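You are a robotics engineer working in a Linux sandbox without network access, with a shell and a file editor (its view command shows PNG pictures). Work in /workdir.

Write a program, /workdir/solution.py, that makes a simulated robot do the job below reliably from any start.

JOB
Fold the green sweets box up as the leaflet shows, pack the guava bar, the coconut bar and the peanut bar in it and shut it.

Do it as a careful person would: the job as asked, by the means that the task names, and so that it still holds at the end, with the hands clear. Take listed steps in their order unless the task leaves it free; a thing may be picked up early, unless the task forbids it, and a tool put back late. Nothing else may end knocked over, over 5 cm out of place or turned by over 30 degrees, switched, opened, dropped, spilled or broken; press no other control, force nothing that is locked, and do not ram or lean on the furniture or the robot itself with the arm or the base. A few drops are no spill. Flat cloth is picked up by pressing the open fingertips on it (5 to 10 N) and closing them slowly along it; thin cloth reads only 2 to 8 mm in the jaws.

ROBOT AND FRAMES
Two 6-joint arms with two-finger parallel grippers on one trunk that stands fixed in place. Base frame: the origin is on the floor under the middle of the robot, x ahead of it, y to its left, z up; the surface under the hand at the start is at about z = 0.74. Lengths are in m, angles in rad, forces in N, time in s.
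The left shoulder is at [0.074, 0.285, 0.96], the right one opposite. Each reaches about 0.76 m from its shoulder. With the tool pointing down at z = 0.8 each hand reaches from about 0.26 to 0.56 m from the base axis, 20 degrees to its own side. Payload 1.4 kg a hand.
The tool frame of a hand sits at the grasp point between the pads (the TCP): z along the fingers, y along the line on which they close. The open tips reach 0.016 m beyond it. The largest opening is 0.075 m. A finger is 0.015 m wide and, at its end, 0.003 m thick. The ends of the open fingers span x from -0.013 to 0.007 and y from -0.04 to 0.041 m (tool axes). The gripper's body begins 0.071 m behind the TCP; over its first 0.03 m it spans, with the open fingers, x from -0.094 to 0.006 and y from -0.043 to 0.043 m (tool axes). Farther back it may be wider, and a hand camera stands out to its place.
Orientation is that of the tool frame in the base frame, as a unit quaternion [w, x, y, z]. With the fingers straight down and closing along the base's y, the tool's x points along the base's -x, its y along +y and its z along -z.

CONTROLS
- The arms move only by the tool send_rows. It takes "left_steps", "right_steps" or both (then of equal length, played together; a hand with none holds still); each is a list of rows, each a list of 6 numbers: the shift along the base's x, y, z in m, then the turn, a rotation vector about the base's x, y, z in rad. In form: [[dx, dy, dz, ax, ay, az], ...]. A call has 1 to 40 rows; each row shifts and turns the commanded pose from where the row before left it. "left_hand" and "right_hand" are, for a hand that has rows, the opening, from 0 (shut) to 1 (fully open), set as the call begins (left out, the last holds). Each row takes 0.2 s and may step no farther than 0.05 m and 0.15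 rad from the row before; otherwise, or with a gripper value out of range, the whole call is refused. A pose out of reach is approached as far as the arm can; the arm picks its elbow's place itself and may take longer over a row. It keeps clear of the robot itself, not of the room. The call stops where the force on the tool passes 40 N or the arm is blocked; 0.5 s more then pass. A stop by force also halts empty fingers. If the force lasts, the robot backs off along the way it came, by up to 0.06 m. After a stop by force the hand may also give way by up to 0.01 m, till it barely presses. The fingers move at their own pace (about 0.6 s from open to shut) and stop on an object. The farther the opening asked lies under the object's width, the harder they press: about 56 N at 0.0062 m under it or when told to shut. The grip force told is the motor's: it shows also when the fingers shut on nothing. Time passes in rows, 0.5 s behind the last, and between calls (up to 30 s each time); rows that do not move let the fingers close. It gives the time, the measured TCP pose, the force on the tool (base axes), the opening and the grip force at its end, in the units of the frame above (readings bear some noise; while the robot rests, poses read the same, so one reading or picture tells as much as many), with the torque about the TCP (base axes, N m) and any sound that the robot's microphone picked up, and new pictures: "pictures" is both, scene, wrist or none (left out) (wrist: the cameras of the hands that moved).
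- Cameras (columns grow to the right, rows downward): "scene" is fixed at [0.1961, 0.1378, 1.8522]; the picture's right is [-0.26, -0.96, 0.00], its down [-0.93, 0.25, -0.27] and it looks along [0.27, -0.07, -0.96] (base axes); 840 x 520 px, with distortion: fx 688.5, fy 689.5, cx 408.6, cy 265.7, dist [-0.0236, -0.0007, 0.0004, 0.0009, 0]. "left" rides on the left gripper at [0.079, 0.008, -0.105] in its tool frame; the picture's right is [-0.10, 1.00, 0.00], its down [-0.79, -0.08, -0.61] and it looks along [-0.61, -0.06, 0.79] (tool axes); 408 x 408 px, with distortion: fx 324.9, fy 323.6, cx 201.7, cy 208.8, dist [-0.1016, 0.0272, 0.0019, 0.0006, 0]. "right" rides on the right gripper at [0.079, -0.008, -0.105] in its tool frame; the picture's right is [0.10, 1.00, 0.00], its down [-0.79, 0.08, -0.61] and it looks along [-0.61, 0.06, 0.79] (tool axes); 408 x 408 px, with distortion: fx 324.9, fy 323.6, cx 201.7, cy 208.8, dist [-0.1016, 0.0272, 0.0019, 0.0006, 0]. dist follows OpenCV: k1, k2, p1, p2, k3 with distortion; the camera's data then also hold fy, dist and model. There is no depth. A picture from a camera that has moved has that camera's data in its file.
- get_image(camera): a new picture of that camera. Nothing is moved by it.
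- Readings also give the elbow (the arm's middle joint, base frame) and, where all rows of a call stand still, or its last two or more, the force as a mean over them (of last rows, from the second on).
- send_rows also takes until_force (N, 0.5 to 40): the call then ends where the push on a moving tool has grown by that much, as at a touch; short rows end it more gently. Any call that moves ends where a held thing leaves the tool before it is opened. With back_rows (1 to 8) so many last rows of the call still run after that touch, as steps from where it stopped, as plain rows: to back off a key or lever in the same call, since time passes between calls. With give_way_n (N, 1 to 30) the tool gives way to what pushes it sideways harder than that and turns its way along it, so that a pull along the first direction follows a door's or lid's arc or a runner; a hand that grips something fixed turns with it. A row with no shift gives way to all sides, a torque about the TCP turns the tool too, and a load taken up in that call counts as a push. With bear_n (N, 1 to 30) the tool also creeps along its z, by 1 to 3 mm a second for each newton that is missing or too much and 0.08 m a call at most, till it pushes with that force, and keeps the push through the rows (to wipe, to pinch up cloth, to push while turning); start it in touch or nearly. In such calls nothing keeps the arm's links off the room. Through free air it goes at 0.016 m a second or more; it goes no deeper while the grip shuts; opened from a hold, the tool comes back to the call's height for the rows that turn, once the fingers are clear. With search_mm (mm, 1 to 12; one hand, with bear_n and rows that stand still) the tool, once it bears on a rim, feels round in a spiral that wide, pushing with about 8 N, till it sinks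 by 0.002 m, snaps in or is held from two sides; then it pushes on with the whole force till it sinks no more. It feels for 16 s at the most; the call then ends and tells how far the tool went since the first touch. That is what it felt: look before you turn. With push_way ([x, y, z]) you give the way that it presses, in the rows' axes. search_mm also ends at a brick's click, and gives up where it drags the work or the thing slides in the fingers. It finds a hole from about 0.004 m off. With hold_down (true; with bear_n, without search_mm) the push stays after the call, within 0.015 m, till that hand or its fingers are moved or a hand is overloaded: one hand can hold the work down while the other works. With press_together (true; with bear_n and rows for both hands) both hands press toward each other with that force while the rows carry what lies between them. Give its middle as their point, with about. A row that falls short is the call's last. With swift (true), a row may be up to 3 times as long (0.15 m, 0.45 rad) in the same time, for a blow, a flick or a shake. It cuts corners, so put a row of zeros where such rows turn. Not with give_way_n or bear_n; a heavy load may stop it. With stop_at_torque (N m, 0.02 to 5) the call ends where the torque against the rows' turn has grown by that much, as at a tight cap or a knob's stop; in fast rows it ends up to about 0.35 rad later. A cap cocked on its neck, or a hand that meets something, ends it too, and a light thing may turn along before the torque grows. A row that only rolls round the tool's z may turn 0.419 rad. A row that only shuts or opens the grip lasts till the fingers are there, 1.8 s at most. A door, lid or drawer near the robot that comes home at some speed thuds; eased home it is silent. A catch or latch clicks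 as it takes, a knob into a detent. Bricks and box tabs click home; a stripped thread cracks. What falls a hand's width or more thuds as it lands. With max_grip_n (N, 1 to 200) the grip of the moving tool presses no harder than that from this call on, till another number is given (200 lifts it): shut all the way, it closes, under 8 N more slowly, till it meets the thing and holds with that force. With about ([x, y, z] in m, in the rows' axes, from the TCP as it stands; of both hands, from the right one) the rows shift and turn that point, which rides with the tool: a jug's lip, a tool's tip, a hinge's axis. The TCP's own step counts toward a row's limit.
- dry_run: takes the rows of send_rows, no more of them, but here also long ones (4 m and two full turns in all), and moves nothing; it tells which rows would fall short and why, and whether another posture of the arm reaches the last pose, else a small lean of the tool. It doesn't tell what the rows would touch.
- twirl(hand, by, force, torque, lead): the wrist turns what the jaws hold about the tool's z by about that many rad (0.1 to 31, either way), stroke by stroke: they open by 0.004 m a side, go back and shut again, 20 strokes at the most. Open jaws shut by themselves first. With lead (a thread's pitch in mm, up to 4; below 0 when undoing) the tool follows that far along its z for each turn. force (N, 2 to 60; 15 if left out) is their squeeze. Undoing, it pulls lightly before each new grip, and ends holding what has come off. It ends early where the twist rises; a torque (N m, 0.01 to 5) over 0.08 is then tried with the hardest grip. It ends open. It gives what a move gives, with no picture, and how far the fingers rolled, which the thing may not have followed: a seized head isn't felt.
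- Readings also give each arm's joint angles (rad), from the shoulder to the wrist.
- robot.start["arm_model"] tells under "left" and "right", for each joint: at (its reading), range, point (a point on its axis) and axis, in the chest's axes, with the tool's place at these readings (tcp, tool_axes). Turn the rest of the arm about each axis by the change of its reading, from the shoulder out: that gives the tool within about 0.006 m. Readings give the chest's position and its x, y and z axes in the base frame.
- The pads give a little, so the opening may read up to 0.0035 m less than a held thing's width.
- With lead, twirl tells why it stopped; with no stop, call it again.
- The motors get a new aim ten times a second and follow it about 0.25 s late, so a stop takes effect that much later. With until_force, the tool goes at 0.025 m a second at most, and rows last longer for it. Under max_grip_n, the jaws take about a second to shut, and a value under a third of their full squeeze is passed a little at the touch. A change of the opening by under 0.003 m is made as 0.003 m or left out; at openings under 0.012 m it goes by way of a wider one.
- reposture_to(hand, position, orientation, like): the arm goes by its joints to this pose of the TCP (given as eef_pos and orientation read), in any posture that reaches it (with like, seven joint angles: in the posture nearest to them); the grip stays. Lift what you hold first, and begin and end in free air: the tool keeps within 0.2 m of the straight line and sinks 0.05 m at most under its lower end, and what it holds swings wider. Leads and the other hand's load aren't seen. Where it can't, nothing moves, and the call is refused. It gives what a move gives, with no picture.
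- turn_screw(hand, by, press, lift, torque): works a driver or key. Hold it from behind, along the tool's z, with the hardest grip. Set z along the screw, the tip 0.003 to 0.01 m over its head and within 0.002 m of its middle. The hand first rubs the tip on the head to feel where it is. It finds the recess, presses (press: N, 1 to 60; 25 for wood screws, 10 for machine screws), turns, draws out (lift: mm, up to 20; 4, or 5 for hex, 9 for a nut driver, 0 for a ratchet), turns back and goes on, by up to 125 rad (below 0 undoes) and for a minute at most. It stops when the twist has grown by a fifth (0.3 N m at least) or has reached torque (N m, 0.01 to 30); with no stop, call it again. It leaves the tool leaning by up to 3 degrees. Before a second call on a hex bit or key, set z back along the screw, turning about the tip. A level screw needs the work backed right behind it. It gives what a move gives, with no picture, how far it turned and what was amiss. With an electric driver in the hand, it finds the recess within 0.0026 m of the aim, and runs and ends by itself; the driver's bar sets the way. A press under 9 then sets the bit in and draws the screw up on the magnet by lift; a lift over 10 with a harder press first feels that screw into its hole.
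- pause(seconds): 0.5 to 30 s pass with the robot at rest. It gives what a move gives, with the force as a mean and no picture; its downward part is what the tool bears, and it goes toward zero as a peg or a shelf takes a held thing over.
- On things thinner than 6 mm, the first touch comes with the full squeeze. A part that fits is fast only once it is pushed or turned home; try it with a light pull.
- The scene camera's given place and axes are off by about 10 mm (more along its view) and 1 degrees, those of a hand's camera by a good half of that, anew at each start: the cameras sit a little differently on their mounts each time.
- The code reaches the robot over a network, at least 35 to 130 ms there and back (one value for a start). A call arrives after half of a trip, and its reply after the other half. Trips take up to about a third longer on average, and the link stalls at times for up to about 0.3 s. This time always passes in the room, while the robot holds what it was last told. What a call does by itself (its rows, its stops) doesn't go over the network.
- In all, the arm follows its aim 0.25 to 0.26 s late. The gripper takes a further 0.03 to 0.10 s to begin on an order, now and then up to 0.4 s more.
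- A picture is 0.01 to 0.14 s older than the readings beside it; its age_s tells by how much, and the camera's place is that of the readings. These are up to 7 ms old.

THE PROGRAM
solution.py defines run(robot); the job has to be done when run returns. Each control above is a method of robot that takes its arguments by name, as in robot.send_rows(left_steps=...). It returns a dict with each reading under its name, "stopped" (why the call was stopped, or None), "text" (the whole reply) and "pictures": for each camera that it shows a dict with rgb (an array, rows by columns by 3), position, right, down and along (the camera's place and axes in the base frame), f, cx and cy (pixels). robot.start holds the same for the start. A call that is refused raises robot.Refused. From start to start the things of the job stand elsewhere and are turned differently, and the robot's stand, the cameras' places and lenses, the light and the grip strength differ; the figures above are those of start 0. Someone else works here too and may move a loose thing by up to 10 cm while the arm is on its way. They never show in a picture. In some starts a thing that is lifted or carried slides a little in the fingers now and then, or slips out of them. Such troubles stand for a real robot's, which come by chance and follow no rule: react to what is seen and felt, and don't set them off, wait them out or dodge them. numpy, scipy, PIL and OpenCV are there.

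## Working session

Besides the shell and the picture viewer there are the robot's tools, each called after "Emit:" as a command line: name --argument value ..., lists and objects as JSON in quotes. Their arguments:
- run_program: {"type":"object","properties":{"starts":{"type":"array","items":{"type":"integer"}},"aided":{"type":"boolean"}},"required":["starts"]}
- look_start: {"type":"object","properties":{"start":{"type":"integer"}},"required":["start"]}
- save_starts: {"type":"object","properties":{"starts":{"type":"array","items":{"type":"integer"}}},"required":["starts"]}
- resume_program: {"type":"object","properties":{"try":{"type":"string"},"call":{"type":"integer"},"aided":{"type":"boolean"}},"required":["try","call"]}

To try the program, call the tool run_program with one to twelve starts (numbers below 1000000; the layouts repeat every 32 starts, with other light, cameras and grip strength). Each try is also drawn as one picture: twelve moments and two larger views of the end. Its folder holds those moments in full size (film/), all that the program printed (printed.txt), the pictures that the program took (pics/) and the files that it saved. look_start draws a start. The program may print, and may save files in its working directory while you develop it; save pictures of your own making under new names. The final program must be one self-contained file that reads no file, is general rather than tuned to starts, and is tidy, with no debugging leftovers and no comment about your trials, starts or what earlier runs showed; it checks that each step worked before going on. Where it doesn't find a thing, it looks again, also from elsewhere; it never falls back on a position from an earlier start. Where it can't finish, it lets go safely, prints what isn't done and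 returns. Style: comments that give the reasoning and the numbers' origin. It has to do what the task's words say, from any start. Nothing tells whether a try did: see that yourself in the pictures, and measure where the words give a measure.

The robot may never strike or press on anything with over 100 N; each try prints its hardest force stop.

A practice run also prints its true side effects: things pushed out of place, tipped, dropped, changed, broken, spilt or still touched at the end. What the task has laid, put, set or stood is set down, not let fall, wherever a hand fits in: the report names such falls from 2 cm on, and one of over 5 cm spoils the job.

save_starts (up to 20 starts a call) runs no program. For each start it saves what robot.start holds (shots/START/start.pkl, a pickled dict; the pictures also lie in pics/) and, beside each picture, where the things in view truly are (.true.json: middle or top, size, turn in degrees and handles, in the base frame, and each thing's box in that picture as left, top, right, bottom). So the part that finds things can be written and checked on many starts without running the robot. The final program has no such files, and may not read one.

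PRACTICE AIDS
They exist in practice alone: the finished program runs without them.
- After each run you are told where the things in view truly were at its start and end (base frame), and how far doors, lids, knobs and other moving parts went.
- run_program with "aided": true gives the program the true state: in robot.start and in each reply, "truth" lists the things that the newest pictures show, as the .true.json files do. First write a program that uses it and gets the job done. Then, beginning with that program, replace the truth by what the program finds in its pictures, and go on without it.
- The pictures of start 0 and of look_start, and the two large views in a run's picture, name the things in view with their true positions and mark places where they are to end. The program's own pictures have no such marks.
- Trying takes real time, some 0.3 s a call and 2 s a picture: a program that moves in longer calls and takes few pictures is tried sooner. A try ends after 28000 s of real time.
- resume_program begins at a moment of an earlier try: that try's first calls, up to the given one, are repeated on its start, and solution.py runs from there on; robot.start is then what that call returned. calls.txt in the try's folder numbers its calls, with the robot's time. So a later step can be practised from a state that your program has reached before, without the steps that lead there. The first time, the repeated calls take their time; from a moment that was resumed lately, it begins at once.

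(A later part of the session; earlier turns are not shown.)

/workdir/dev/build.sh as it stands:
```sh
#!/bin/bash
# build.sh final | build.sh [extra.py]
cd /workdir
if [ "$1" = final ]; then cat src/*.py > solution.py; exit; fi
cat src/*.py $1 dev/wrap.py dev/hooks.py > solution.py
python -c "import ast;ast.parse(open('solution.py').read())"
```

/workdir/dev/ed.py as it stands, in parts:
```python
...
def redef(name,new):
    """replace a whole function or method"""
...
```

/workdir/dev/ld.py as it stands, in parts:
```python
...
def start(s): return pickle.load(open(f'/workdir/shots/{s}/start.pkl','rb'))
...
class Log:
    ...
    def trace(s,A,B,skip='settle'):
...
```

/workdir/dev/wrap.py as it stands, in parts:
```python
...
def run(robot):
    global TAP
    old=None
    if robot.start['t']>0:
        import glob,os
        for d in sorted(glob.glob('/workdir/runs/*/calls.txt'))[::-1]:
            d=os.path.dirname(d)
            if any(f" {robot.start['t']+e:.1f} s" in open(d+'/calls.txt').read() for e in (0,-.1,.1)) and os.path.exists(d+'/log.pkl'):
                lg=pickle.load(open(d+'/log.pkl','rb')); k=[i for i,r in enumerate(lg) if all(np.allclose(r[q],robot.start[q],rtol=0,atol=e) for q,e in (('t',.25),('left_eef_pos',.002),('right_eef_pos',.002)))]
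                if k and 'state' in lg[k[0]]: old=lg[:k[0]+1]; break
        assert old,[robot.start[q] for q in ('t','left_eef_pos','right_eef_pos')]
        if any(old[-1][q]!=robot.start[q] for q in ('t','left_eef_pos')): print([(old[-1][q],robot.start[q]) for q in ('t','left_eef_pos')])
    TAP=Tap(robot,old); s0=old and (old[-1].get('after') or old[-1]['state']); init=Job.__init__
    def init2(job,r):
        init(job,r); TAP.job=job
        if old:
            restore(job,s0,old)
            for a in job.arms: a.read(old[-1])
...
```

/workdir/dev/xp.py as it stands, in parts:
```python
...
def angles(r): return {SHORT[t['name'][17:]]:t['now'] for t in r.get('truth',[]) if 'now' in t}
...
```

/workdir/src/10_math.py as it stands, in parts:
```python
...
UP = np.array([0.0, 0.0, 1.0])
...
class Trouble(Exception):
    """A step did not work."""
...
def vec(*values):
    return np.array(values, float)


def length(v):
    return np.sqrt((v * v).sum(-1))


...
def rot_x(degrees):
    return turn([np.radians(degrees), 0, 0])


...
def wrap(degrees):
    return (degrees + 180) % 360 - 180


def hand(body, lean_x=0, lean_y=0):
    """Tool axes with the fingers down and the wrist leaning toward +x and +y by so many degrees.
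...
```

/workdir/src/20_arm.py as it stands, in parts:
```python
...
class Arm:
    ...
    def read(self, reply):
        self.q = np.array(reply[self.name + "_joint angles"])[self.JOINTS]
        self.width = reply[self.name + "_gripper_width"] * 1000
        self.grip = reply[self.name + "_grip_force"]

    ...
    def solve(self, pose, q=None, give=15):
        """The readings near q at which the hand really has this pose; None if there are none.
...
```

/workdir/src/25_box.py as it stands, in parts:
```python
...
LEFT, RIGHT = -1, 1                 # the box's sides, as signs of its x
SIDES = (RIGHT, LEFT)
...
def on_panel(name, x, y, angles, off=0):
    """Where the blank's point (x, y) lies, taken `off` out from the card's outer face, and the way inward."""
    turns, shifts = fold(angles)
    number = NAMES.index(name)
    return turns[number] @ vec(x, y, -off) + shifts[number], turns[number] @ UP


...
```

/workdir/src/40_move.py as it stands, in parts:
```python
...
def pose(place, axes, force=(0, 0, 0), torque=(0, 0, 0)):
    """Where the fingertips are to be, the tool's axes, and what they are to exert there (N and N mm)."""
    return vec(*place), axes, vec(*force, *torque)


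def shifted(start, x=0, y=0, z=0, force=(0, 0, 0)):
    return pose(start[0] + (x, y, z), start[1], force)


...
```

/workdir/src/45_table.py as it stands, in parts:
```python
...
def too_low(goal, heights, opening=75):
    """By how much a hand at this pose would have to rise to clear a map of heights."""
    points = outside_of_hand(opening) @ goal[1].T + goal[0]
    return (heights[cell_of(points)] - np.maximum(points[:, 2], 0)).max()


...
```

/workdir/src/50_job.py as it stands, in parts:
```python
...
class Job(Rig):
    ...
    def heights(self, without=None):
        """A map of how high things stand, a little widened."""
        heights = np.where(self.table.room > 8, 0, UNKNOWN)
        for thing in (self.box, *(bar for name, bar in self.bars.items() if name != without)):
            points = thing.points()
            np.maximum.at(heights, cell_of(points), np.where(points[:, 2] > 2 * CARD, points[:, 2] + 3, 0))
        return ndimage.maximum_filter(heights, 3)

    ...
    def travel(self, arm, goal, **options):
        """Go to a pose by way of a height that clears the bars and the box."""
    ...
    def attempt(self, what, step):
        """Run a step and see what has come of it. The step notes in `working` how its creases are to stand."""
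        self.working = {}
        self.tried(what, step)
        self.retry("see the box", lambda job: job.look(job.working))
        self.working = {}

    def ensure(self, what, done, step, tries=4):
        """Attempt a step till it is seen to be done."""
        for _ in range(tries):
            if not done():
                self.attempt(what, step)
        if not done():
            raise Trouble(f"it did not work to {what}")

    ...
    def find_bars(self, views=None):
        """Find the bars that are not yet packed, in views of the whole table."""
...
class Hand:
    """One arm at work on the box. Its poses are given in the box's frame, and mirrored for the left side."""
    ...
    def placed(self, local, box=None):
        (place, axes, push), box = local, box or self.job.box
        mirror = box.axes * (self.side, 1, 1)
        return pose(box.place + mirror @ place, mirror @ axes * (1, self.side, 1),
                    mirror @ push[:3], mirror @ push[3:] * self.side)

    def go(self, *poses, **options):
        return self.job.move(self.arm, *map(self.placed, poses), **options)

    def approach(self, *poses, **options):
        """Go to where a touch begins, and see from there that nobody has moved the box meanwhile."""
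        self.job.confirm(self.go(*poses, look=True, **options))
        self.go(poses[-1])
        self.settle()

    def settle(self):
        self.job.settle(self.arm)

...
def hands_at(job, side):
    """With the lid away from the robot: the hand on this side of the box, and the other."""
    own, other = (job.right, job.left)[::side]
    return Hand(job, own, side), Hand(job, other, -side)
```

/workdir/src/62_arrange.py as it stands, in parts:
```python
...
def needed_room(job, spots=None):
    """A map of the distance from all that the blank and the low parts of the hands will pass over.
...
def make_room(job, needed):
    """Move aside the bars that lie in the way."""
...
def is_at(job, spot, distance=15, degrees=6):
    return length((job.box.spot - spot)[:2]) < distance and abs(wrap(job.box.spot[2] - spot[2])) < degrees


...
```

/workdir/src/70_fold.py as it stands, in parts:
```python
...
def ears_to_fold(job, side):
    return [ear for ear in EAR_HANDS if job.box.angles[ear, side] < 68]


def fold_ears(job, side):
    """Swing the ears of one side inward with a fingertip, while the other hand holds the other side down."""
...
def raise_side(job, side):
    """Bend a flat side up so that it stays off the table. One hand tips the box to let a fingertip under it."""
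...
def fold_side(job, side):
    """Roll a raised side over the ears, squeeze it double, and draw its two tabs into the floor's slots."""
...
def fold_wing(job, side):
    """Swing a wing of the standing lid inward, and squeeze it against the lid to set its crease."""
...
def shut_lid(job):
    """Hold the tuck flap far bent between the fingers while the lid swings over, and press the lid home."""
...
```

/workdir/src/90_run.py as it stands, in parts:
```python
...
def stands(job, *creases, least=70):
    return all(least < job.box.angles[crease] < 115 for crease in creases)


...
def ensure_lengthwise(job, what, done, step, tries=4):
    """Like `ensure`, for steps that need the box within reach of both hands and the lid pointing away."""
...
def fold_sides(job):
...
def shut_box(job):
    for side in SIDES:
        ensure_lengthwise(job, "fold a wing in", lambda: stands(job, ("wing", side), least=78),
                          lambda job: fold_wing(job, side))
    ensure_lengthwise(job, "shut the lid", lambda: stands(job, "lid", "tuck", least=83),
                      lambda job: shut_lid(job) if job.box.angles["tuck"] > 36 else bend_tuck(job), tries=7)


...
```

```bash
cd /workdir && dev/x <<'E'
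L=Log('055'); print([L.log[497][q] for q in ('t','left_eef_pos','right_eef_pos')])
E
sed -i "s/('left_eef_pos',.002),('right_eef_pos',.002)/('left_eef_pos',.008),('right_eef_pos',.008)/" dev/wrap.py; dev/build.sh
```

```text
[1066.9, [0.3278, 0.1989, 0.9518], [0.3296, -0.2007, 0.9501]]
```

Emit:
resume_program --try "055_start0" --call 497 --aided true

```text
start 0: the program crashed; ended at 1067 s after 0 calls; force stops 0; side effects: none; picture: runs/057_start0/film.png
truly, at the start (base frame, m): green sweets box middle [0.427, -0.183, 0.741], turned -154.0 degrees; guava bar middle [0.351, 0.144, 0.748], turned 18.0 degrees; green sweets box inside top [0.429, -0.187, 0.743], turned -154.0 degrees; coconut bar middle [0.343, -0.395, 0.748], turned 85.0 degrees; peanut bar middle [0.501, 0.091, 0.748], turned 39.0 degrees; green sweets box right front ear middle [0.295, -0.152, 0.741], turned to -0.0 degrees (shut 90.0, open 0.0); green sweets box right wall top middle [0.293, -0.25, 0.741], turned to 0.0 degrees (shut 90.0, open 0.0); green sweets box right outer wall middle [0.324, -0.234, 0.741], turned to -0.0 degrees (shut 90.0, open 0.0); green sweets box right inner wall middle [0.262, -0.265, 0.741], turned to 0.0 degrees (shut 90.0, open 0.0); green sweets box front wall middle [0.388, -0.105, 0.741], turned to 0.0 degrees (shut 90.0, open 0.0); green sweets box right back ear middle [0.372, -0.307, 0.741], turned to 0.0 degrees (shut 90.0, open 0.0); green sweets box left front ear middle [0.482, -0.059, 0.741], turned to -0.0 degrees (shut 90.0, open 0.0); green sweets box back wall middle [0.466, -0.262, 0.741], turned to -0.0 degrees (shut 90.0, open 0.0); green sweets box right lid wing middle [0.42, -0.382, 0.741], turned to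 0.0 degrees (shut 90.0, open 0.0); green sweets box left outer wall middle [0.53, -0.132, 0.741], turned to -0.0 degrees (shut 90.0, open 0.0); green sweets box lid middle [0.505, -0.339, 0.741], turned to -0.0 degrees (shut 90.0, open 0.0)
truly, at the end (base frame, m): green sweets box middle [0.422, -0.022, 0.741], turned -93.0 degrees; guava bar middle [0.435, 0.004, 0.751], turned -3.0 degrees; green sweets box inside top [0.426, -0.022, 0.743], turned -93.0 degrees; coconut bar middle [0.429, -0.049, 0.751], turned 177.0 degrees; peanut bar middle [0.421, -0.02, 0.768], turned -1.0 degrees; green sweets box right lid wing middle [0.454, -0.095, 0.861], turned to 89.4 degrees (shut 90.0, open 0.0); green sweets box right wall top middle [0.418, -0.102, 0.805], turned to 80.6 degrees (shut 90.0, open 0.0); green sweets box right outer wall middle [0.418, -0.105, 0.773], turned to 89.6 degrees (shut 90.0, open 0.0); green sweets box right inner wall middle [0.418, -0.098, 0.775], turned to 98.6 degrees (shut 90.0, open 0.0); green sweets box left lid wing middle [0.462, 0.049, 0.861], turned to 89.7 degrees (shut 90.0, open 0.0); green sweets box left wall top middle [0.426, 0.059, 0.805], turned to 80.3 degrees (shut 90.0, open 0.0); green sweets box tuck flap middle [0.476, -0.024, 0.941], turned to 15.5 degrees (shut 90.0, open 0.0); green sweets box left outer wall middle [0.426, 0.062, 0.773], turned to 89.6 degrees (shut 90.0, open 0.0); green sweets box lid middle [0.481, -0.024, 0.859], turned to -1.4 degrees (shut 90.0, open 0.0); green sweets box left inner wall middle [0.426, 0.055, 0.775], turned to 99.0 degrees (shut 90.0, open 0.0); green sweets box front wall middle [0.366, -0.019, 0.773], turned to 89.8 degrees (shut 90.0, open 0.0)
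truly, parts that move: green sweets box right front ear turns from 90 (shut) to 0 (open) degrees: -0 at the start, -0 to -0 on the way, -0 at the end; green sweets box right wall top turns from 90 (shut) to 0 (open) degrees: 0 at the start, 0 to 80.6 on the way, 80.6 at the end; green sweets box right outer wall turns from 90 (shut) to 0 (open) degrees: -0 at the start, -0 to 89.6 on the way, 89.6 at the end; green sweets box right inner wall turns from 90 (shut) to 0 (open) degrees: 0 at the start, 0 to 98.6 on the way, 98.6 at the end; green sweets box front wall turns from 90 (shut) to 0 (open) degrees: 0 at the start, 0 to 89.8 on the way, 89.8 at the end; green sweets box right back ear turns from 90 (shut) to 0 (open) degrees: 0 at the start, 0 to 0 on the way, 0 at the end; green sweets box left front ear turns from 90 (shut) to 0 (open) degrees: -0 at the start, -0 to -0 on the way, -0 at the end; green sweets box back wall turns from 90 (shut) to 0 (open) degrees: -0 at the start, -0 to -0 on the way, -0 at the end
Traceback (most recent call last):
  File "solution.py", line 1908, in run
    assert old,[robot.start[q] for q in ('t','left_eef_pos','right_eef_pos')]
           ^^^
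AssertionError: [1067.3, [0.3278, 0.1992, 0.9519], [0.3299, -0.2002, 0.9488]]
```

```bash
cd /workdir && python - <<'E'
s=open('dev/wrap.py').read()
s=s.replace("for e in (0,-.1,.1))","for e in np.arange(-1,1.05,.1))")
s=s.replace("for q,e in (('t',.25),","for q,e in (('t',1.05),")
s=s.replace("                if k and 'state'","                k.sort(key=lambda i:abs(lg[i]['t']-robot.start['t'])+200*sum(length(vec(*lg[i][q])-robot.start[q]) for q in ('left_eef_pos','right_eef_pos')))\n                if k and 'state'")
open('dev/wrap.py','w').write(s)
E
dev/build.sh
```

```text
(no output)
```

Emit:
resume_program --try "055_start0" --call 497 --aided true

```text
start 0: the program ran to its end; ended at 1653 s after 368 calls; force stops 4, the hardest at 40 N; side effects: none; picture: runs/058_start0/film.png
truly, at the start (base frame, m): green sweets box middle [0.427, -0.183, 0.741], turned -154.0 degrees; guava bar middle [0.351, 0.144, 0.748], turned 18.0 degrees; green sweets box inside top [0.429, -0.187, 0.743], turned -154.0 degrees; coconut bar middle [0.343, -0.395, 0.748], turned 85.0 degrees; peanut bar middle [0.501, 0.091, 0.748], turned 39.0 degrees; green sweets box right front ear middle [0.295, -0.152, 0.741], turned to -0.0 degrees (shut 90.0, open 0.0); green sweets box right wall top middle [0.293, -0.25, 0.741], turned to 0.0 degrees (shut 90.0, open 0.0); green sweets box right outer wall middle [0.324, -0.234, 0.741], turned to -0.0 degrees (shut 90.0, open 0.0); green sweets box right inner wall middle [0.262, -0.265, 0.741], turned to 0.0 degrees (shut 90.0, open 0.0); green sweets box front wall middle [0.388, -0.105, 0.741], turned to 0.0 degrees (shut 90.0, open 0.0); green sweets box right back ear middle [0.372, -0.307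, 0.741], turned to 0.0 degrees (shut 90.0, open 0.0); green sweets box left front ear middle [0.482, -0.059, 0.741], turned to -0.0 degrees (shut 90.0, open 0.0); green sweets box back wall middle [0.466, -0.262, 0.741], turned to -0.0 degrees (shut 90.0, open 0.0); green sweets box right lid wing middle [0.42, -0.382, 0.741], turned to 0.0 degrees (shut 90.0, open 0.0); green sweets box left outer wall middle [0.53, -0.132, 0.741], turned to -0.0 degrees (shut 90.0, open 0.0); green sweets box lid middle [0.505, -0.339, 0.741], turned to -0.0 degrees (shut 90.0, open 0.0)
truly, at the end (base frame, m): green sweets box middle [0.552, 0.066, 0.741], turned -72.0 degrees; guava bar middle [0.544, 0.085, 0.751], turned 14.0 degrees; coconut bar middle [0.557, 0.027, 0.751], turned -164.0 degrees; peanut bar middle [0.545, 0.056, 0.768], turned 19.0 degrees; green sweets box left wall top middle [0.528, 0.142, 0.805], turned to 82.4 degrees (shut 90.0, open 0.0); green sweets box left lid wing middle [0.526, 0.133, 0.815], turned to 89.0 degrees (shut 90.0, open 0.0); green sweets box left outer wall middle [0.527, 0.145, 0.773], turned to 89.6 degrees (shut 90.0, open 0.0); green sweets box tuck flap middle [0.491, 0.046, 0.868], turned to 24.9 degrees (shut 90.0, open 0.0)
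truly, parts that move: green sweets box right front ear turns from 90 (shut) to 0 (open) degrees: -0 at the start, -0 to 89.6 on the way, 89.6 at the end; green sweets box right wall top turns from 90 (shut) to 0 (open) degrees: 0 at the start, 0 to 82.9 on the way, 82.9 at the end; green sweets box right outer wall turns from 90 (shut) to 0 (open) degrees: -0 at the start, -0 to 89.6 on the way, 89.6 at the end; green sweets box right inner wall turns from 90 (shut) to 0 (open) degrees: 0 at the start, 0 to 98.6 on the way, 96.4 at the end; green sweets box front wall turns from 90 (shut) to 0 (open) degrees: 0 at the start, 0 to 91.2 on the way, 90.5 at the end; green sweets box right back ear turns from 90 (shut) to 0 (open) degrees: 0 at the start, 0 to 0 on the way, 0 at the end; green sweets box left front ear turns from 90 (shut) to 0 (open) degrees: -0 at the start, -0 to 89.5 on the way, 89.5 at the end; green sweets box back wall turns from 90 (shut) to 0 (open) degrees: -0 at the start, -0 to 91.2 on the way, 91.2 at the end
 lid 538 t1148 436,-21,-92 d-1,-5,-0 L47 T54 RT90!81 RI90!98 LT90!80 LI90!99
shut lid 553 t1175 465,-20,-93 d-0,-5,-0 RT90!81 RI90!98 LT90!80 LI90!99
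564 STOP pinch:7 stopped in row 1 (right hand):  40 N 
Trouble on the way to set the box straight: a hand was stopped on its way.
set box straig 573 t1207 493,8,-95 d-1,-4,-0 L54 T47 RT90!81 RI90!98 LT90!80 LI90!99
Trouble on the way to set the box straight: the fingers missed the card.
590 STOP release:2 stopped in row 1 (right hand):  40 N 
set box straig 596 t1241 525,6,-87 d-1,-8,-1 T29 RT90!81 RI90!98 LT90!81 LI90!99
Trouble on the way to set the box straight: the fingers missed the card.
set box straig 617 t1275 510,5,-89 d1,-6,-1 T21 RT90!81 RI98 LT90!81 LI90!98
Trouble on the way to set the box straight: the fingers missed the card.
set box straig 642 t1312 490,0,-85 d1,-6,-1 RT90!82 LT90!81 LI90!98
Trouble on the way to shut the lid: it did not work to set the box straight.
shut lid 651 t1328 490,0,-85 d1,-6,-1 RT90!82 LT90!81 LI90!98
Trouble on the way to set the box straight: the fingers missed the card.
set box straig 674 t1362 486,9,-85 d0,-6,-1 RT90!82 LT90!81 LI98
687 STOP pinch:7 stopped in row 1 (right hand):  40 N 
Trouble on the way to set the box straight: a hand was stopped on its way.
set box straig 696 t1395 509,34,-86 d-0,-6,-1 RT82 LT90!82
Trouble on the way to set the box straight: the fingers missed the card.
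set box straig 719 t1430 505,39,-87 d1,-7,-1 LT90!82
733 STOP pinch:7 stopped in row 1 (right hand):  40 N 
Trouble on the way to set the box straight: a hand was stopped on its way.
(505/96) set box straig 743 t1466 525,63,-87 d-0,-7,-1 LT90!82
Trouble on the way to shut the lid: it did not work to set the box straight.
shut lid 751 t1482 525,63,-87 d-0,-7,-1 LT90!82
Trouble on the way to set the box straight: the fingers missed the card.
(397/92) set box straig 777 t1518 540,41,-71 d1,-6,-1 LT82
Trouble on the way to set the box straight: the fingers missed the card.
(437/99) set box straig 802 t1556 538,36,-68 d0,-7,-0
Trouble on the way to set the box straight: the fingers missed the card.
(455/66) set box straig 826 t1593 546,45,-70 d1,-7,-0
Trouble on the way to set the box straight: the fingers missed the card.
(451/74) set box straig 852 t1631 554,59,-72 d2,-7,-0
Trouble on the way to shut the lid: it did not work to set the box straight.
(477/70) shut lid 860 t1645 553,58,-72 d1,-8,-0
Stopped: it did not work to shut the lid. Not done: shut the box.
calls 865 t 1653.1
```

```bash
cd /workdir && head -4 runs/058*/printed.txt; dev/x <<'E'
L=Log('058'); L.trace(498,565)
E
```

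```text
[(1066.9, 1067.3), ([0.3278, 0.1989, 0.9518], [0.3278, 0.1992, 0.9519])]
shut lid 510 t1092 430,-24,-93 d-0,-5,-1 F90 B90 T36 RFE90 RBE90 RW89 RO90 RT90!81 RI90!99 LFE90 LBE90 LW90 LO90 LT90!80 LI90!99
shut lid 525 t1119 430,-23,-92 d-0,-5,-0 RT90!81 RI90!99 LT90!80 LI90!99
shut lid 538 t1148 436,-21,-92 d-1,-5,-0 L47 T54 RT90!81 RI90!98 LT90!80 LI90!99
498 pinch:3 R 64,32,316 g 65,30,315 F 2,-2,-2 w55 box 422,-22,-93,0,0  
499 pinch:4 R 34,41,265 g 35,42,264 F 0,1,1 w55  
500 pinch:4 R 34,43,262 g 35,42,264 F -3,4,2 w55  
501 settle:8 R 35,40,263 g 35,42,264 F -0,1,-2 w55  
502 pinch:5 R 1,55,207 g 0,55,205 F 2,-1,-2 w55  
503 pinch:7 R 1,55,205 g 0,55,205 F 1,0,2 w2  
504 bend_tuck:11 R -2,29,181 g 0,31,182 F -0,-1,3 w2 L5 T70 box 431,-19,-92,0,0  
505 bend_tuck:12 R -0,30,193 g 0,30,192 F 0,-1,0 w2 T50  
506 press:2  
507 let_go:3 R -1,31,196 g 0,30,192 F 0,-0,-1 w45 L1 T36  
508 let_go:4 R 34,-16,236 g 35,-19,227 F -1,2,-0 w45  
509 let_go:5 R 66,-62,266 g 65,-62,257 F -1,2,1 w45  
510 look:10 L -167,-96,196 g -169,-101,190 F -2,-1,-1 w75 R 178,-78,191 g 181,-79,190 F -0,-2,-1 w75  
511 pinch:3 R 65,-31,297 g 65,-31,291 F 0,1,-0 w55  
512 pinch:4 R 35,1,251 g 35,-0,249 F 1,-2,0 w55  
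513 pinch:4 R 35,2,248 g 35,-0,249 F -1,2,2 w55  
514 pinch:5 R -1,38,204 g 0,36,200 F -1,-0,1 w55  
517 settle:8 R -0,36,199 g 0,36,200 F 0,1,1 w55  
518 pinch:7 R 0,34,197 g 0,36,200 F 1,-1,0 w2  
519 bend_tuck:11 R 0,28,181 g 0,31,182 F 1,-0,3 w2 T75 box 429,-19,-92,0,0  
520 bend_tuck:12 R 1,27,191 g 0,30,192 F 1,-0,0 w2 T52  
521 press:2  
522 let_go:3 R -1,28,194 g 0,30,192 F 0,-1,-0 w45 T39  
523 let_go:4 R 33,-22,230 g 35,-19,227 F -1,2,-1 w45  
524 let_go:5 R 65,-65,262 g 65,-62,257 F -1,2,0 w45  
525 look:10 L -168,-95,194 g -169,-99,190 F -0,-1,-1 w75 R 179,-83,189 g 179,-81,190 F 0,-2,-0 w75  
526 shut_lid:19 R 97,66,262 g 100,68,263 F 2,-5,-3 w60  
527 shut_lid:20 R -3,65,239 g -0,68,238 F 2,-3,-2 w60  
528 shut_lid:20 R 1,66,234 g 0,68,238 F 0,-1,-0 w60  
529 settle:8 R -0,68,237 g 0,68,238 F -2,4,2 w60  
530 shut_lid:22 R 1,12,160 g -0,13,153 F 0,-1,5 w60 L22 T90  
531 shut_lid:26 R -1,5,144 g 0,1,136 F 0,2,4 w44 T113  
532 shut_lid:27 R -2,2,144 g 0,-3,133 F 0,1,3 w41 box 429,-17,-92,0,0  
533 shut_lid:28 R -5,-24,100 g 0,-30,84 F 0,-1,4 w38 L56 T118 box 433,-15,-93,0,0  
534 shut_lid:30 R -4,-37,85 g -0,-35,84 F -0,1,2 w50 L70 T80 box 435,-15,-93,0,0  
535 shut_lid:33 R -3,-44,71 g -0,-47,67 F 2,-2,8 w60 L86 T52  
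536 shut_lid:34 R -4,-39,96 g 0,-42,92 F -1,1,-2 w60 L69  
537 shut_lid:35 R 38,-60,142 g 40,-60,140 F -1,1,-0 w60 L47  
538 look:10 L -170,-88,195 g -171,-96,190 F 2,1,1 w75 R 177,-85,193 g 177,-84,190 F -1,1,0 w75 box 437,-16,-92,0,0  
539 shut_lid:19 R 99,-40,195 g 100,-38,195 F 1,-1,-1 w60  
540 shut_lid:20 R 2,-41,170 g -0,-38,170 F 2,-2,0 w60  
541 shut_lid:20 R 2,-40,167 g -0,-38,170 F -1,-1,-0 w60  
544 settle:8 R -0,-38,172 g -0,-38,170 F 2,-1,-1 w60  
545 shut_lid:22 R 1,-38,143 g 0,-37,141 F -0,1,1 w60  
546 shut_lid:26 R -4,-7,124 g -0,-13,118 F 3,-3,-1 w44 L52 T72 box 465,-14,-93,0,0  
547 shut_lid:27 R -4,-14,120 g 0,-17,115 F -2,3,0 w40 L56 T68  
548 shut_lid:28 R -3,-27,92 g 0,-30,84 F -1,1,1 w40 L70  
549 shut_lid:30 R -3,-38,85 g -0,-35,84 F 1,-2,0 w50 L76  
550 shut_lid:33 R -1,-45,72 g -0,-47,67 F 0,-1,8 w60 L86 T50  
551 shut_lid:34 R -3,-40,97 g 0,-42,92 F 1,-0,-0 w60 L74  
552 shut_lid:35 R 38,-61,144 g 40,-60,140 F -2,4,-1 w60 L50 T53  
553 look:10 L -168,-91,195 g -170,-97,190 F 0,-2,-1 w75 R 176,-85,194 g 175,-86,190 F -2,2,0 w75  
554 rest:4 L -434,-189,233 g -430,-191,230 F 1,-2,-1 w75  
555 pinch:3 R 64,-57,168 g 64,-57,164 F 2,-2,0 w45  
556 pinch:4 R 44,-55,113 g 44,-57,108 F 0,1,2 w45 L62  
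557 pinch:4 R 46,-54,108 g 44,-57,108 F -0,3,2 w45 L65  
558 settle:8 R 44,-56,108 g 44,-57,108 F 1,-1,1 w45  
559 pinch:5 R 29,-57,70 g 20,-57,42 F 6,-4,14 w45 L87 T45  
563 settle:8 R 12,-44,58 g 20,-57,42 F 5,-5,28 w45 T26 box 484,6,-94,0,0  
564 pinch:7 R 0,-29,73 g 20,-57,42 F 1,-0,2 w12 T42 box 493,12,-95,0,0 STOP 
565 release:2 L -431,-182,234 g -426,-184,230 F 1,0,0 w75  
```

```bash
cd /workdir && dev/x <<'E'
for run in ('055','050_start4','050_start15'):
    L=Log(run); m=[]
    for n,r in enumerate(L.log[:-1]):
        if n and L.log[n+1]['where'].startswith('settle') and not r['where'].startswith('settle'):
            j=L.job(n); a=j.left if 'left_steps' in L.log[n+1]['call'] else j.right
            m.append((round(length(a.pose()[0]-a.pose(a.goal)[0])),n,r['where'].split()[0]))
    print(run,len(m),sorted(m)[::-1][:8])
E
dev/e <<'E'
rep('''    keys = np.linspace((now["lid"], now["tuck"]), (-3, 78), 6)[1:]''','''    keys = np.linspace((now["lid"], now["tuck"]), (-3, 92), 6)[1:]''')
rep('''    worker.go(on_tuck(0, 55), step=8)
''','''    worker.go(on_tuck(0, 58), step=8)
''')
redef('shut_lid','''def shut_lid(job):
    """Hold the tuck flap far bent between the fingers while the lid swings over, and press the lid home."""
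    (worker, backstop), now = hands_at(job, RIGHT), job.box.angles
    job.working = {"lid": 90, "tuck": 88}

    def fingers(place, finger, opening, pitch, force):
        """The front (-1) or the rear (1) fingertip at this place, with the fingers pitched backward."""
        return pose(place - rot_x(pitch) @ vec(0, finger * opening / 2, 0), rot_x(pitch) @ hand(180, 22), force)

    def on_tuck(lid, tuck, opening, out=34, force=3, off=1):
        place = on_panel("tuck", 0, 229.1 + out, {"back": 90, "lid": lid, "tuck": tuck}, off)[0]
        return fingers(place, -1, opening, np.interp(lid, (0, 22, 32, 42, 67), (12, 5, 5, 11, 33)), -force * UP)

    def on_lid(lid, opening, pitch, force=2):
        place, inward = on_panel("lid", 0, 193, {"back": 90, "lid": lid}, 1)
        return fingers(place, 1, opening, pitch, inward * force)

    # The light box would slide away from the push on the flap, so the other hand stands behind it.
    behind = pose((0, 66, 16), hand(90, 48, 3))
    job.travel(backstop.arm, backstop.placed(shifted(behind, 150, 12, 90)), opening=0)
    backstop.approach(shifted(behind, 100, 12, 40))
    backstop.go(shifted(behind, y=10), behind, step=12)
    backstop.settle()

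    if now["lid"] < 72:
        over = shifted(on_tuck(now["lid"], now["tuck"], 60, 40, off=10), z=20)
        job.travel(worker.arm, worker.placed(shifted(over, x=100, z=25)), opening=60)
        worker.approach(over, step=25)
        bending = (on_tuck(lid, tuck, 60, 38) for lid, tuck in ((8, 65), (15, 82), (22, 98)) if tuck > now["tuck"])
        worker.go(on_tuck(now["lid"], now["tuck"], 60, 40, 0), *bending, step=8)
        worker.go(on_tuck(30, 113, 44), opening=44, step=8)
        worker.go(on_tuck(32, 113, 40), opening=40, step=8)
        worker.go(*(on_tuck(lid, 113, 40) for lid in (42, 52, 60, 67)), step=7)
        # The fingers may open only when the flap's edge is down behind the front wall.
        for force in (5, 7, 9, 12):
            if worker.arm.pose()[0][2] > worker.arm.pose(worker.arm.goal)[0][2] + 3:
                worker.go(on_tuck(67, 113, 40, force=force), wait=1)
        worker.go(on_lid(69, 50, 20, 4), opening=50, step=6, ramp=8)
    else:
        job.travel(worker.arm, worker.placed(on_lid(55, 60, 8, 0)), opening=60)
    worker.go(on_lid(78, 60, 8), on_lid(90, 60, 0), on_lid(90, 60, 0, 8), opening=60, step=6)
    worker.go(*(on_lid(lid, 60, 0, 0) for lid in (90, 84, 70)), step=4)
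    worker.go(pose((40, -60, 140), hand(180, 22)))
    backstop.go(shifted(behind, y=12), shifted(behind, 100, 12, 40), shifted(behind, 150, 12, 90), step=20)
''')
redef('ensure_lengthwise','''def set_straight(job):
    """Bring the box within reach of both hands, its lid pointing away. A lowered lid leaves nothing to take it by."""
    job.ensure("set the box straight", lambda: is_at(job, job.lengthwise, 30, 10) or job.box.angles["lid"] > 20, carry_box)
''')
rep('''    def ensure(self, what, done, step, tries=4):
        """Attempt a step till it is seen to be done."""
        for _ in range(tries):
            if not done():
                self.attempt(what, step)
''','''    def ensure(self, what, done, step, before=None, tries=4):
        """Attempt a step till it is seen to be done."""
        for _ in range(tries):
            if before and not done():
                before(self)
            if not done():
                self.attempt(what, step)
''')
redef('fold_sides','''def fold_sides(job):
    job.find_bars()
    make_room(job, needed_room(job))
    for side in SIDES:
        job.ensure("fold the ears in", lambda: not ears_to_fold(job, side), lambda job: fold_ears(job, side), set_straight)
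    for side in SIDES:
        job.ensure("raise a side", lambda: job.box.angles["outer", side] > 18, lambda job: raise_side(job, side), set_straight)
        job.ensure("fold a side wall", lambda: ("outer", side) in job.locked, lambda job: fold_side(job, side), set_straight)
''')
rep('''        ensure_lengthwise(job, f"pack the {name} bar", lambda: name in job.packed, step)''','''        job.ensure(f"pack the {name} bar", lambda: name in job.packed, step, set_straight, tries=6)''')
redef('shut_box','''def shut_box(job):
    def step(job):
        lid, tuck = job.box.angles["lid"], job.box.angles["tuck"]
        (shut_lid if lid > 72 or (lid < 35 and tuck > 36) else bend_tuck)(job)

    for side in SIDES:
        job.ensure("fold a wing in", lambda: stands(job, ("wing", side), least=78), lambda job: fold_wing(job, side), set_straight)
    job.ensure("shut the lid", lambda: stands(job, "lid", "tuck", least=85), step, set_straight, tries=8)
''')
rep('''            miss = arm.goal - arm.q
            if length(arm.pose()[0] - arm.pose(arm.goal)[0]) < 2 and np.abs(miss).max() < 0.02:
                break
''','''            miss, distance = arm.goal - arm.q, length(arm.pose()[0] - arm.pose(arm.goal)[0])
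            if distance < 2 and np.abs(miss).max() < 0.02:
                break
            if distance > 20:
                raise Trouble(f"something is in the {arm.name} hand's way")
''')
E
dev/x <<'E'
L=Log('055'); j=L.job(497,True); w=Hand(j,j.left,LEFT)
behind = pose((0, 66, 16), hand(90, 48, 3))
for dx in (0,30):
  j.box.place[0]+=dx
  for p in (behind,shifted(behind,150,12,90),shifted(behind,100,12,40)):
    g=w.placed(p); q=j.left.solve(g[:2]); print(None if q is None else np.degrees(q).round(), too_low(g,j.heights(),0), (g[0]+g[1]@j.left.bracket[0]).round())
E
```

```text
055 49 [(12, 139, 'raise_walls:32'), (11, 270, 'roll_over:10'), (8, 259, 'pinch:4'), (7, 478, 'fold_wing:16'), (6, 233, 'pinch:5'), (6, 118, 'pry:18'), (6, 104, 'pry:17'), (5, 559, 'rest:4')]
[22. 73. 52. 38. 43. 28.] 198.82263419667996 [420.  67.  95.]
[ 5. 67. 43. 72. 41.  3.] -103.58593808017211 [441. 216. 185.]
[11. 69. 50. 56. 41. 12.] -53.585938080172106 [438. 166. 135.]
[21. 91. 14. 59. 43. 26.] 194.78662213327533 [450.  67.  95.]
None -103.58593808017211 [471. 216. 185.]
None -53.585938080172106 [468. 166. 135.]Traceback (most recent call last):
  File "/tmp/an8297.py", line 5, in <module>
    if n and L.log[n+1]['where'].startswith('settle') and not r['where'].startswith('settle'):
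             ~~~~~~~~~~^^^^^^^^^
KeyError: 'where'
```

```bash
cd /workdir && dev/x <<'E'
L=Log('055'); j=L.job(497,True); w=Hand(j,j.left,LEFT); x0=j.box.place[0]; print(j.box.spot)
def ok(p):
    for dx in range(0,100,5):
        j.box.place[0]=x0+dx; g=w.placed(p)
        if j.left.solve(g[:2]) is None: return dx-5
    return 99
for lx in (35,48,58,66):
  for ly in (0,3):
    print(lx,ly,[ok(pose(p,hand(90,lx,ly))) for p in ((0,66,16),(15,66,16),(15,76,16),(100,76,30),(100,76,56))], ok(pose((150,70,100),hand(90,lx,-15))))
E
```

```text
[422.5 -29.7 -93.4]
35 0 [25, 30, 20, 35, 30] 99
35 3 [10, 15, 5, 20, 20] 99
48 0 [40, 45, 35, 40, 40] 99
48 3 [30, 30, 20, 30, 25] 99
58 0 [55, 55, 45, 45, 45] 99
58 3 [40, 40, 30, 30, 30] 99
66 0 [60, 60, 50, 45, 45] 99
66 3 [45, 50, 40, 30, 30] 99
```

```bash
cd /workdir && dev/e <<'E'
rep('''    behind = pose((0, 66, 16), hand(90, 48, 3))
    job.travel(backstop.arm, backstop.placed(shifted(behind, 150, 12, 90)), opening=0)
    backstop.approach(shifted(behind, 100, 12, 40))
    backstop.go(shifted(behind, y=10), behind, step=12)
''','''    behind, aside = pose((10, 68, 16), hand(90, 58)), pose((160, 70, 110), hand(90, 40, -10))
    job.travel(backstop.arm, backstop.placed(aside), opening=0)
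    backstop.approach(shifted(behind, 100, 10, 25))
    backstop.go(shifted(behind, y=9), behind, step=12)
''')
rep('''shifted(behind, y=12), shifted(behind, 100, 12, 40), shifted(behind, 150, 12, 90), step=20)''','''shifted(behind, y=9), shifted(behind, 100, 10, 25), aside, step=20)''')
E
```

```text
(no output)
```

Emit:
resume_program --try "055_start0" --call 497 --aided true

```text
start 0: the program ran to its end; ended at 1260 s after 105 calls; force stops 0; side effects: none; picture: runs/059_start0/film.png
truly, at the start (base frame, m): green sweets box middle [0.427, -0.183, 0.741], turned -154.0 degrees; guava bar middle [0.351, 0.144, 0.748], turned 18.0 degrees; green sweets box inside top [0.429, -0.187, 0.743], turned -154.0 degrees; coconut bar middle [0.343, -0.395, 0.748], turned 85.0 degrees; peanut bar middle [0.501, 0.091, 0.748], turned 39.0 degrees; green sweets box right front ear middle [0.295, -0.152, 0.741], turned to -0.0 degrees (shut 90.0, open 0.0); green sweets box right wall top middle [0.293, -0.25, 0.741], turned to 0.0 degrees (shut 90.0, open 0.0); green sweets box right outer wall middle [0.324, -0.234, 0.741], turned to -0.0 degrees (shut 90.0, open 0.0); green sweets box right inner wall middle [0.262, -0.265, 0.741], turned to 0.0 degrees (shut 90.0, open 0.0); green sweets box front wall middle [0.388, -0.105, 0.741], turned to 0.0 degrees (shut 90.0, open 0.0); green sweets box right back ear middle [0.372, -0.307, 0.741], turned to 0.0 degrees (shut 90.0, open 0.0); green sweets box left front ear middle [0.482, -0.059, 0.741], turned to -0.0 degrees (shut 90.0, open 0.0); green sweets box back wall middle [0.466, -0.262, 0.741], turned to -0.0 degrees (shut 90.0, open 0.0); green sweets box right lid wing middle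 [0.42, -0.382, 0.741], turned to 0.0 degrees (shut 90.0, open 0.0); green sweets box left outer wall middle [0.53, -0.132, 0.741], turned to -0.0 degrees (shut 90.0, open 0.0); green sweets box lid middle [0.505, -0.339, 0.741], turned to -0.0 degrees (shut 90.0, open 0.0)
truly, at the end (base frame, m): green sweets box middle [0.445, -0.013, 0.741], turned -92.0 degrees; guava bar middle [0.456, 0.013, 0.751], turned -3.0 degrees; green sweets box inside top [0.449, -0.013, 0.743], turned -92.0 degrees; coconut bar middle [0.45, -0.04, 0.751], turned 178.0 degrees; peanut bar middle [0.442, -0.011, 0.768], turned 0.0 degrees; green sweets box right wall top middle [0.442, -0.093, 0.805], turned to 80.8 degrees (shut 90.0, open 0.0); green sweets box right outer wall middle [0.442, -0.096, 0.773], turned to 89.6 degrees (shut 90.0, open 0.0); green sweets box right inner wall middle [0.442, -0.089, 0.775], turned to 98.5 degrees (shut 90.0, open 0.0); green sweets box left wall top middle [0.448, 0.067, 0.805], turned to 80.4 degrees (shut 90.0, open 0.0); green sweets box left lid wing middle [0.445, 0.06, 0.819], turned to 89.5 degrees (shut 90.0, open 0.0); green sweets box tuck flap middle [0.385, -0.011, 0.867], turned to 43.0 degrees (shut 90.0, open 0.0); green sweets box left outer wall middle [0.448, 0.071, 0.773], turned to 89.6 degrees (shut 90.0, open 0.0); green sweets box left inner wall middle [0.447, 0.064, 0.775], turned to 98.9 degrees (shut 90.0, open 0.0)
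truly, parts that move: green sweets box right front ear turns from 90 (shut) to 0 (open) degrees: -0 at the start, -0 to -0 on the way, -0 at the end; green sweets box right wall top turns from 90 (shut) to 0 (open) degrees: 0 at the start, 0 to 80.8 on the way, 80.8 at the end; green sweets box right outer wall turns from 90 (shut) to 0 (open) degrees: -0 at the start, -0 to 89.6 on the way, 89.6 at the end; green sweets box right inner wall turns from 90 (shut) to 0 (open) degrees: 0 at the start, 0 to 98.6 on the way, 98.5 at the end; green sweets box front wall turns from 90 (shut) to 0 (open) degrees: 0 at the start, 0 to 90.2 on the way, 90.2 at the end; green sweets box right back ear turns from 90 (shut) to 0 (open) degrees: 0 at the start, 0 to 89.5 on the way, 89.5 at the end; green sweets box left front ear turns from 90 (shut) to 0 (open) degrees: -0 at the start, -0 to 89.5 on the way, 89.5 at the end; green sweets box back wall turns from 90 (shut) to 0 (open) degrees: -0 at the start, -0 to 91.2 on the way, 91 at the end
[(1066.9, 1067.3), ([0.3278, 0.1989, 0.9518], [0.3278, 0.1992, 0.9519])]
shut lid 516 t1098 429,-25,-92 d-1,-6,-0 F90 B90 T42 RFE90 RBE90 RW89 RO90 RT90!81 RI90!99 LFE90 LBE90 LW90 LO90 LT90!80 LI90!99
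shut lid 540 t1142 437,-27,-91 d0,-7,-1 L103!51 T81!41 RT90!81 RI90!99 LT90!80 LI90!99
shut lid 558 t1174 445,-19,-93 d-0,-6,-1 L52 RT90!81 RI90!98 LT90!80 LI90!99
Trouble on the way to shut the lid: the right hand cannot reach [269. -76. 107.].
shut lid 564 t1188 444,-18,-93 d-1,-5,-1 RT90!81 RI90!98 LT90!80 LI90!99
Trouble on the way to shut the lid: the right hand cannot reach [267. -75. 111.].
shut lid 571 t1202 444,-18,-93 d-1,-5,-1 RT90!81 RI90!98 LT90!80 LI90!99
Trouble on the way to shut the lid: the right hand cannot reach [268. -75. 108.].
shut lid 580 t1218 444,-18,-93 d-1,-5,-1 RT90!81 RI90!98 LT90!80 LI90!99
Trouble on the way to shut the lid: the right hand cannot reach [269. -75. 106.].
shut lid 586 t1231 445,-19,-93 d-0,-6,-1 RT90!81 RI90!98 LT90!80 LI90!99
Trouble on the way to shut the lid: the right hand cannot reach [269. -76. 107.].
shut lid 597 t1249 444,-18,-92 d-1,-5,-0 RT90!81 RI90!98 LT90!80 LI90!99
Stopped: it did not work to shut the lid. Not done: shut the box.
calls 602 t 1260.0
```

```bash
cd /workdir && dev/x <<'E'
L=Log('059'); L.trace(503,558)
E
```

```text
504 settle:10 R 35,40,264 g 35,42,264 F 1,-2,-0 w55 box 422,-22,-93,0,0  
505 pinch:5 R -1,53,205 g 0,55,205 F 2,-2,-0 w55  
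508 settle:10 R 0,55,204 g 0,55,205 F 1,-1,-0 w55  
509 pinch:7 R 0,55,204 g 0,55,205 F 1,0,0 w2  
510 bend_tuck:11 R -3,29,176 g -0,30,174 F 1,-1,2 w2 L4 T81 box 430,-20,-93,1,0  
511 bend_tuck:12 R -0,31,192 g 0,29,191 F -1,-0,0 w2 T53  
512 press:2  
513 let_go:3 R -1,32,196 g 0,29,191 F -1,-1,-1 w45 L2 T42  
514 let_go:4 R 34,-20,233 g 35,-22,223 F -2,2,-0 w45  
515 let_go:5 R 64,-65,259 g 65,-66,251 F -0,2,1 w45  
516 look:10 L -166,-96,196 g -169,-101,190 F -1,-1,-1 w75 R 179,-76,193 g 181,-79,190 F 0,-2,-1 w75  
517 shut_lid:19 L -159,76,118 g -160,70,110 F 0,-4,0 w0  
518 shut_lid:20 L -108,84,48 g -110,78,41 F 0,-4,1 w0  
519 shut_lid:20 L -108,82,42 g -110,78,41 F -1,4,-1 w0  
521 settle:10 L -110,77,42 g -110,78,41 F -0,2,-1 w0  
522 shut_lid:21 L -12,65,12 g -10,68,16 F 1,0,-1 w0  
526 settle:10 L -9,72,21 g -10,68,16 F -0,1,1 w0  
527 shut_lid:26 R 99,67,267 g 100,65,262 F 1,-1,0 w60  
528 shut_lid:27 R -2,67,242 g -0,65,237 F 3,-4,-2 w60  
529 shut_lid:27 R -1,68,242 g 0,65,237 F 4,-5,-3 w60  
530 settle:10 R -0,65,236 g 0,65,237 F 2,-3,-1 w60  
531 shut_lid:29 R 1,1,155 g -0,11,152 F 0,-0,5 w60 L29 T80  
532 shut_lid:30 R 2,-14,132 g 0,1,136 F -3,0,4 w44 L42 T85 box 436,-20,-92,0,0  
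533 shut_lid:31 R 2,-14,131 g 0,-3,133 F -2,1,3 w39 T89  
534 shut_lid:32 R 3,-42,75 g 0,-30,84 F -0,1,2 w38 L80 T65  
535 shut_lid:37 R 4,-47,74 g -0,-35,84 F 1,-2,2 w50 T48  
536 shut_lid:40 R 4,-50,71 g -0,-47,67 F 3,-4,12 w60 L87 T36  
537 shut_lid:41 R -1,-41,94 g 0,-42,92 F 0,0,-1 w60 L72  
538 shut_lid:42 R 38,-58,142 g 40,-60,140 F -2,3,0 w60 L51 T41  
539 shut_lid:43 L -162,70,106 g -160,70,110 F -0,5,-0 w0 box 437,-20,-90,0,0  
540 look:10 L -173,-97,189 g -171,-96,190 F 0,0,1 w75 R 178,-83,192 g 177,-84,190 F -0,1,0 w75  
541 shut_lid:19 L -159,65,107 g -160,70,110 F -1,-3,-0 w0  
542 shut_lid:20 L -109,78,38 g -110,78,41 F 0,-5,1 w0  
543 shut_lid:20 L -109,78,38 g -110,78,41 F 1,-3,1 w0  
547 settle:10 L -110,76,39 g -110,78,41 F 0,2,-1 w0  
548 shut_lid:21 L -14,63,11 g -10,68,16 F 2,5,-3 w0  
552 settle:10 L -11,69,15 g -10,68,16 F 0,0,-0 w0  
553 shut_lid:39 R 5,-41,104 g -0,-32,104 F 2,-2,0 w60 L63 T60 box 445,-13,-92,0,0  
554 shut_lid:40 R 4,-48,71 g -0,-47,67 F -0,-2,10 w60 L87 T39  
555 shut_lid:41 R 0,-40,94 g 0,-42,92 F 0,-0,0 w60 L71 T43  
556 shut_lid:42 R 39,-58,142 g 40,-60,140 F -1,3,0 w60 L52  
557 shut_lid:43 L -158,65,106 g -160,70,110 F -0,5,-0 w0  
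558 look:10 L -170,-102,191 g -168,-100,190 F 1,1,0 w75 R 173,-93,191 g 172,-95,190 F -1,2,0 w75  
```

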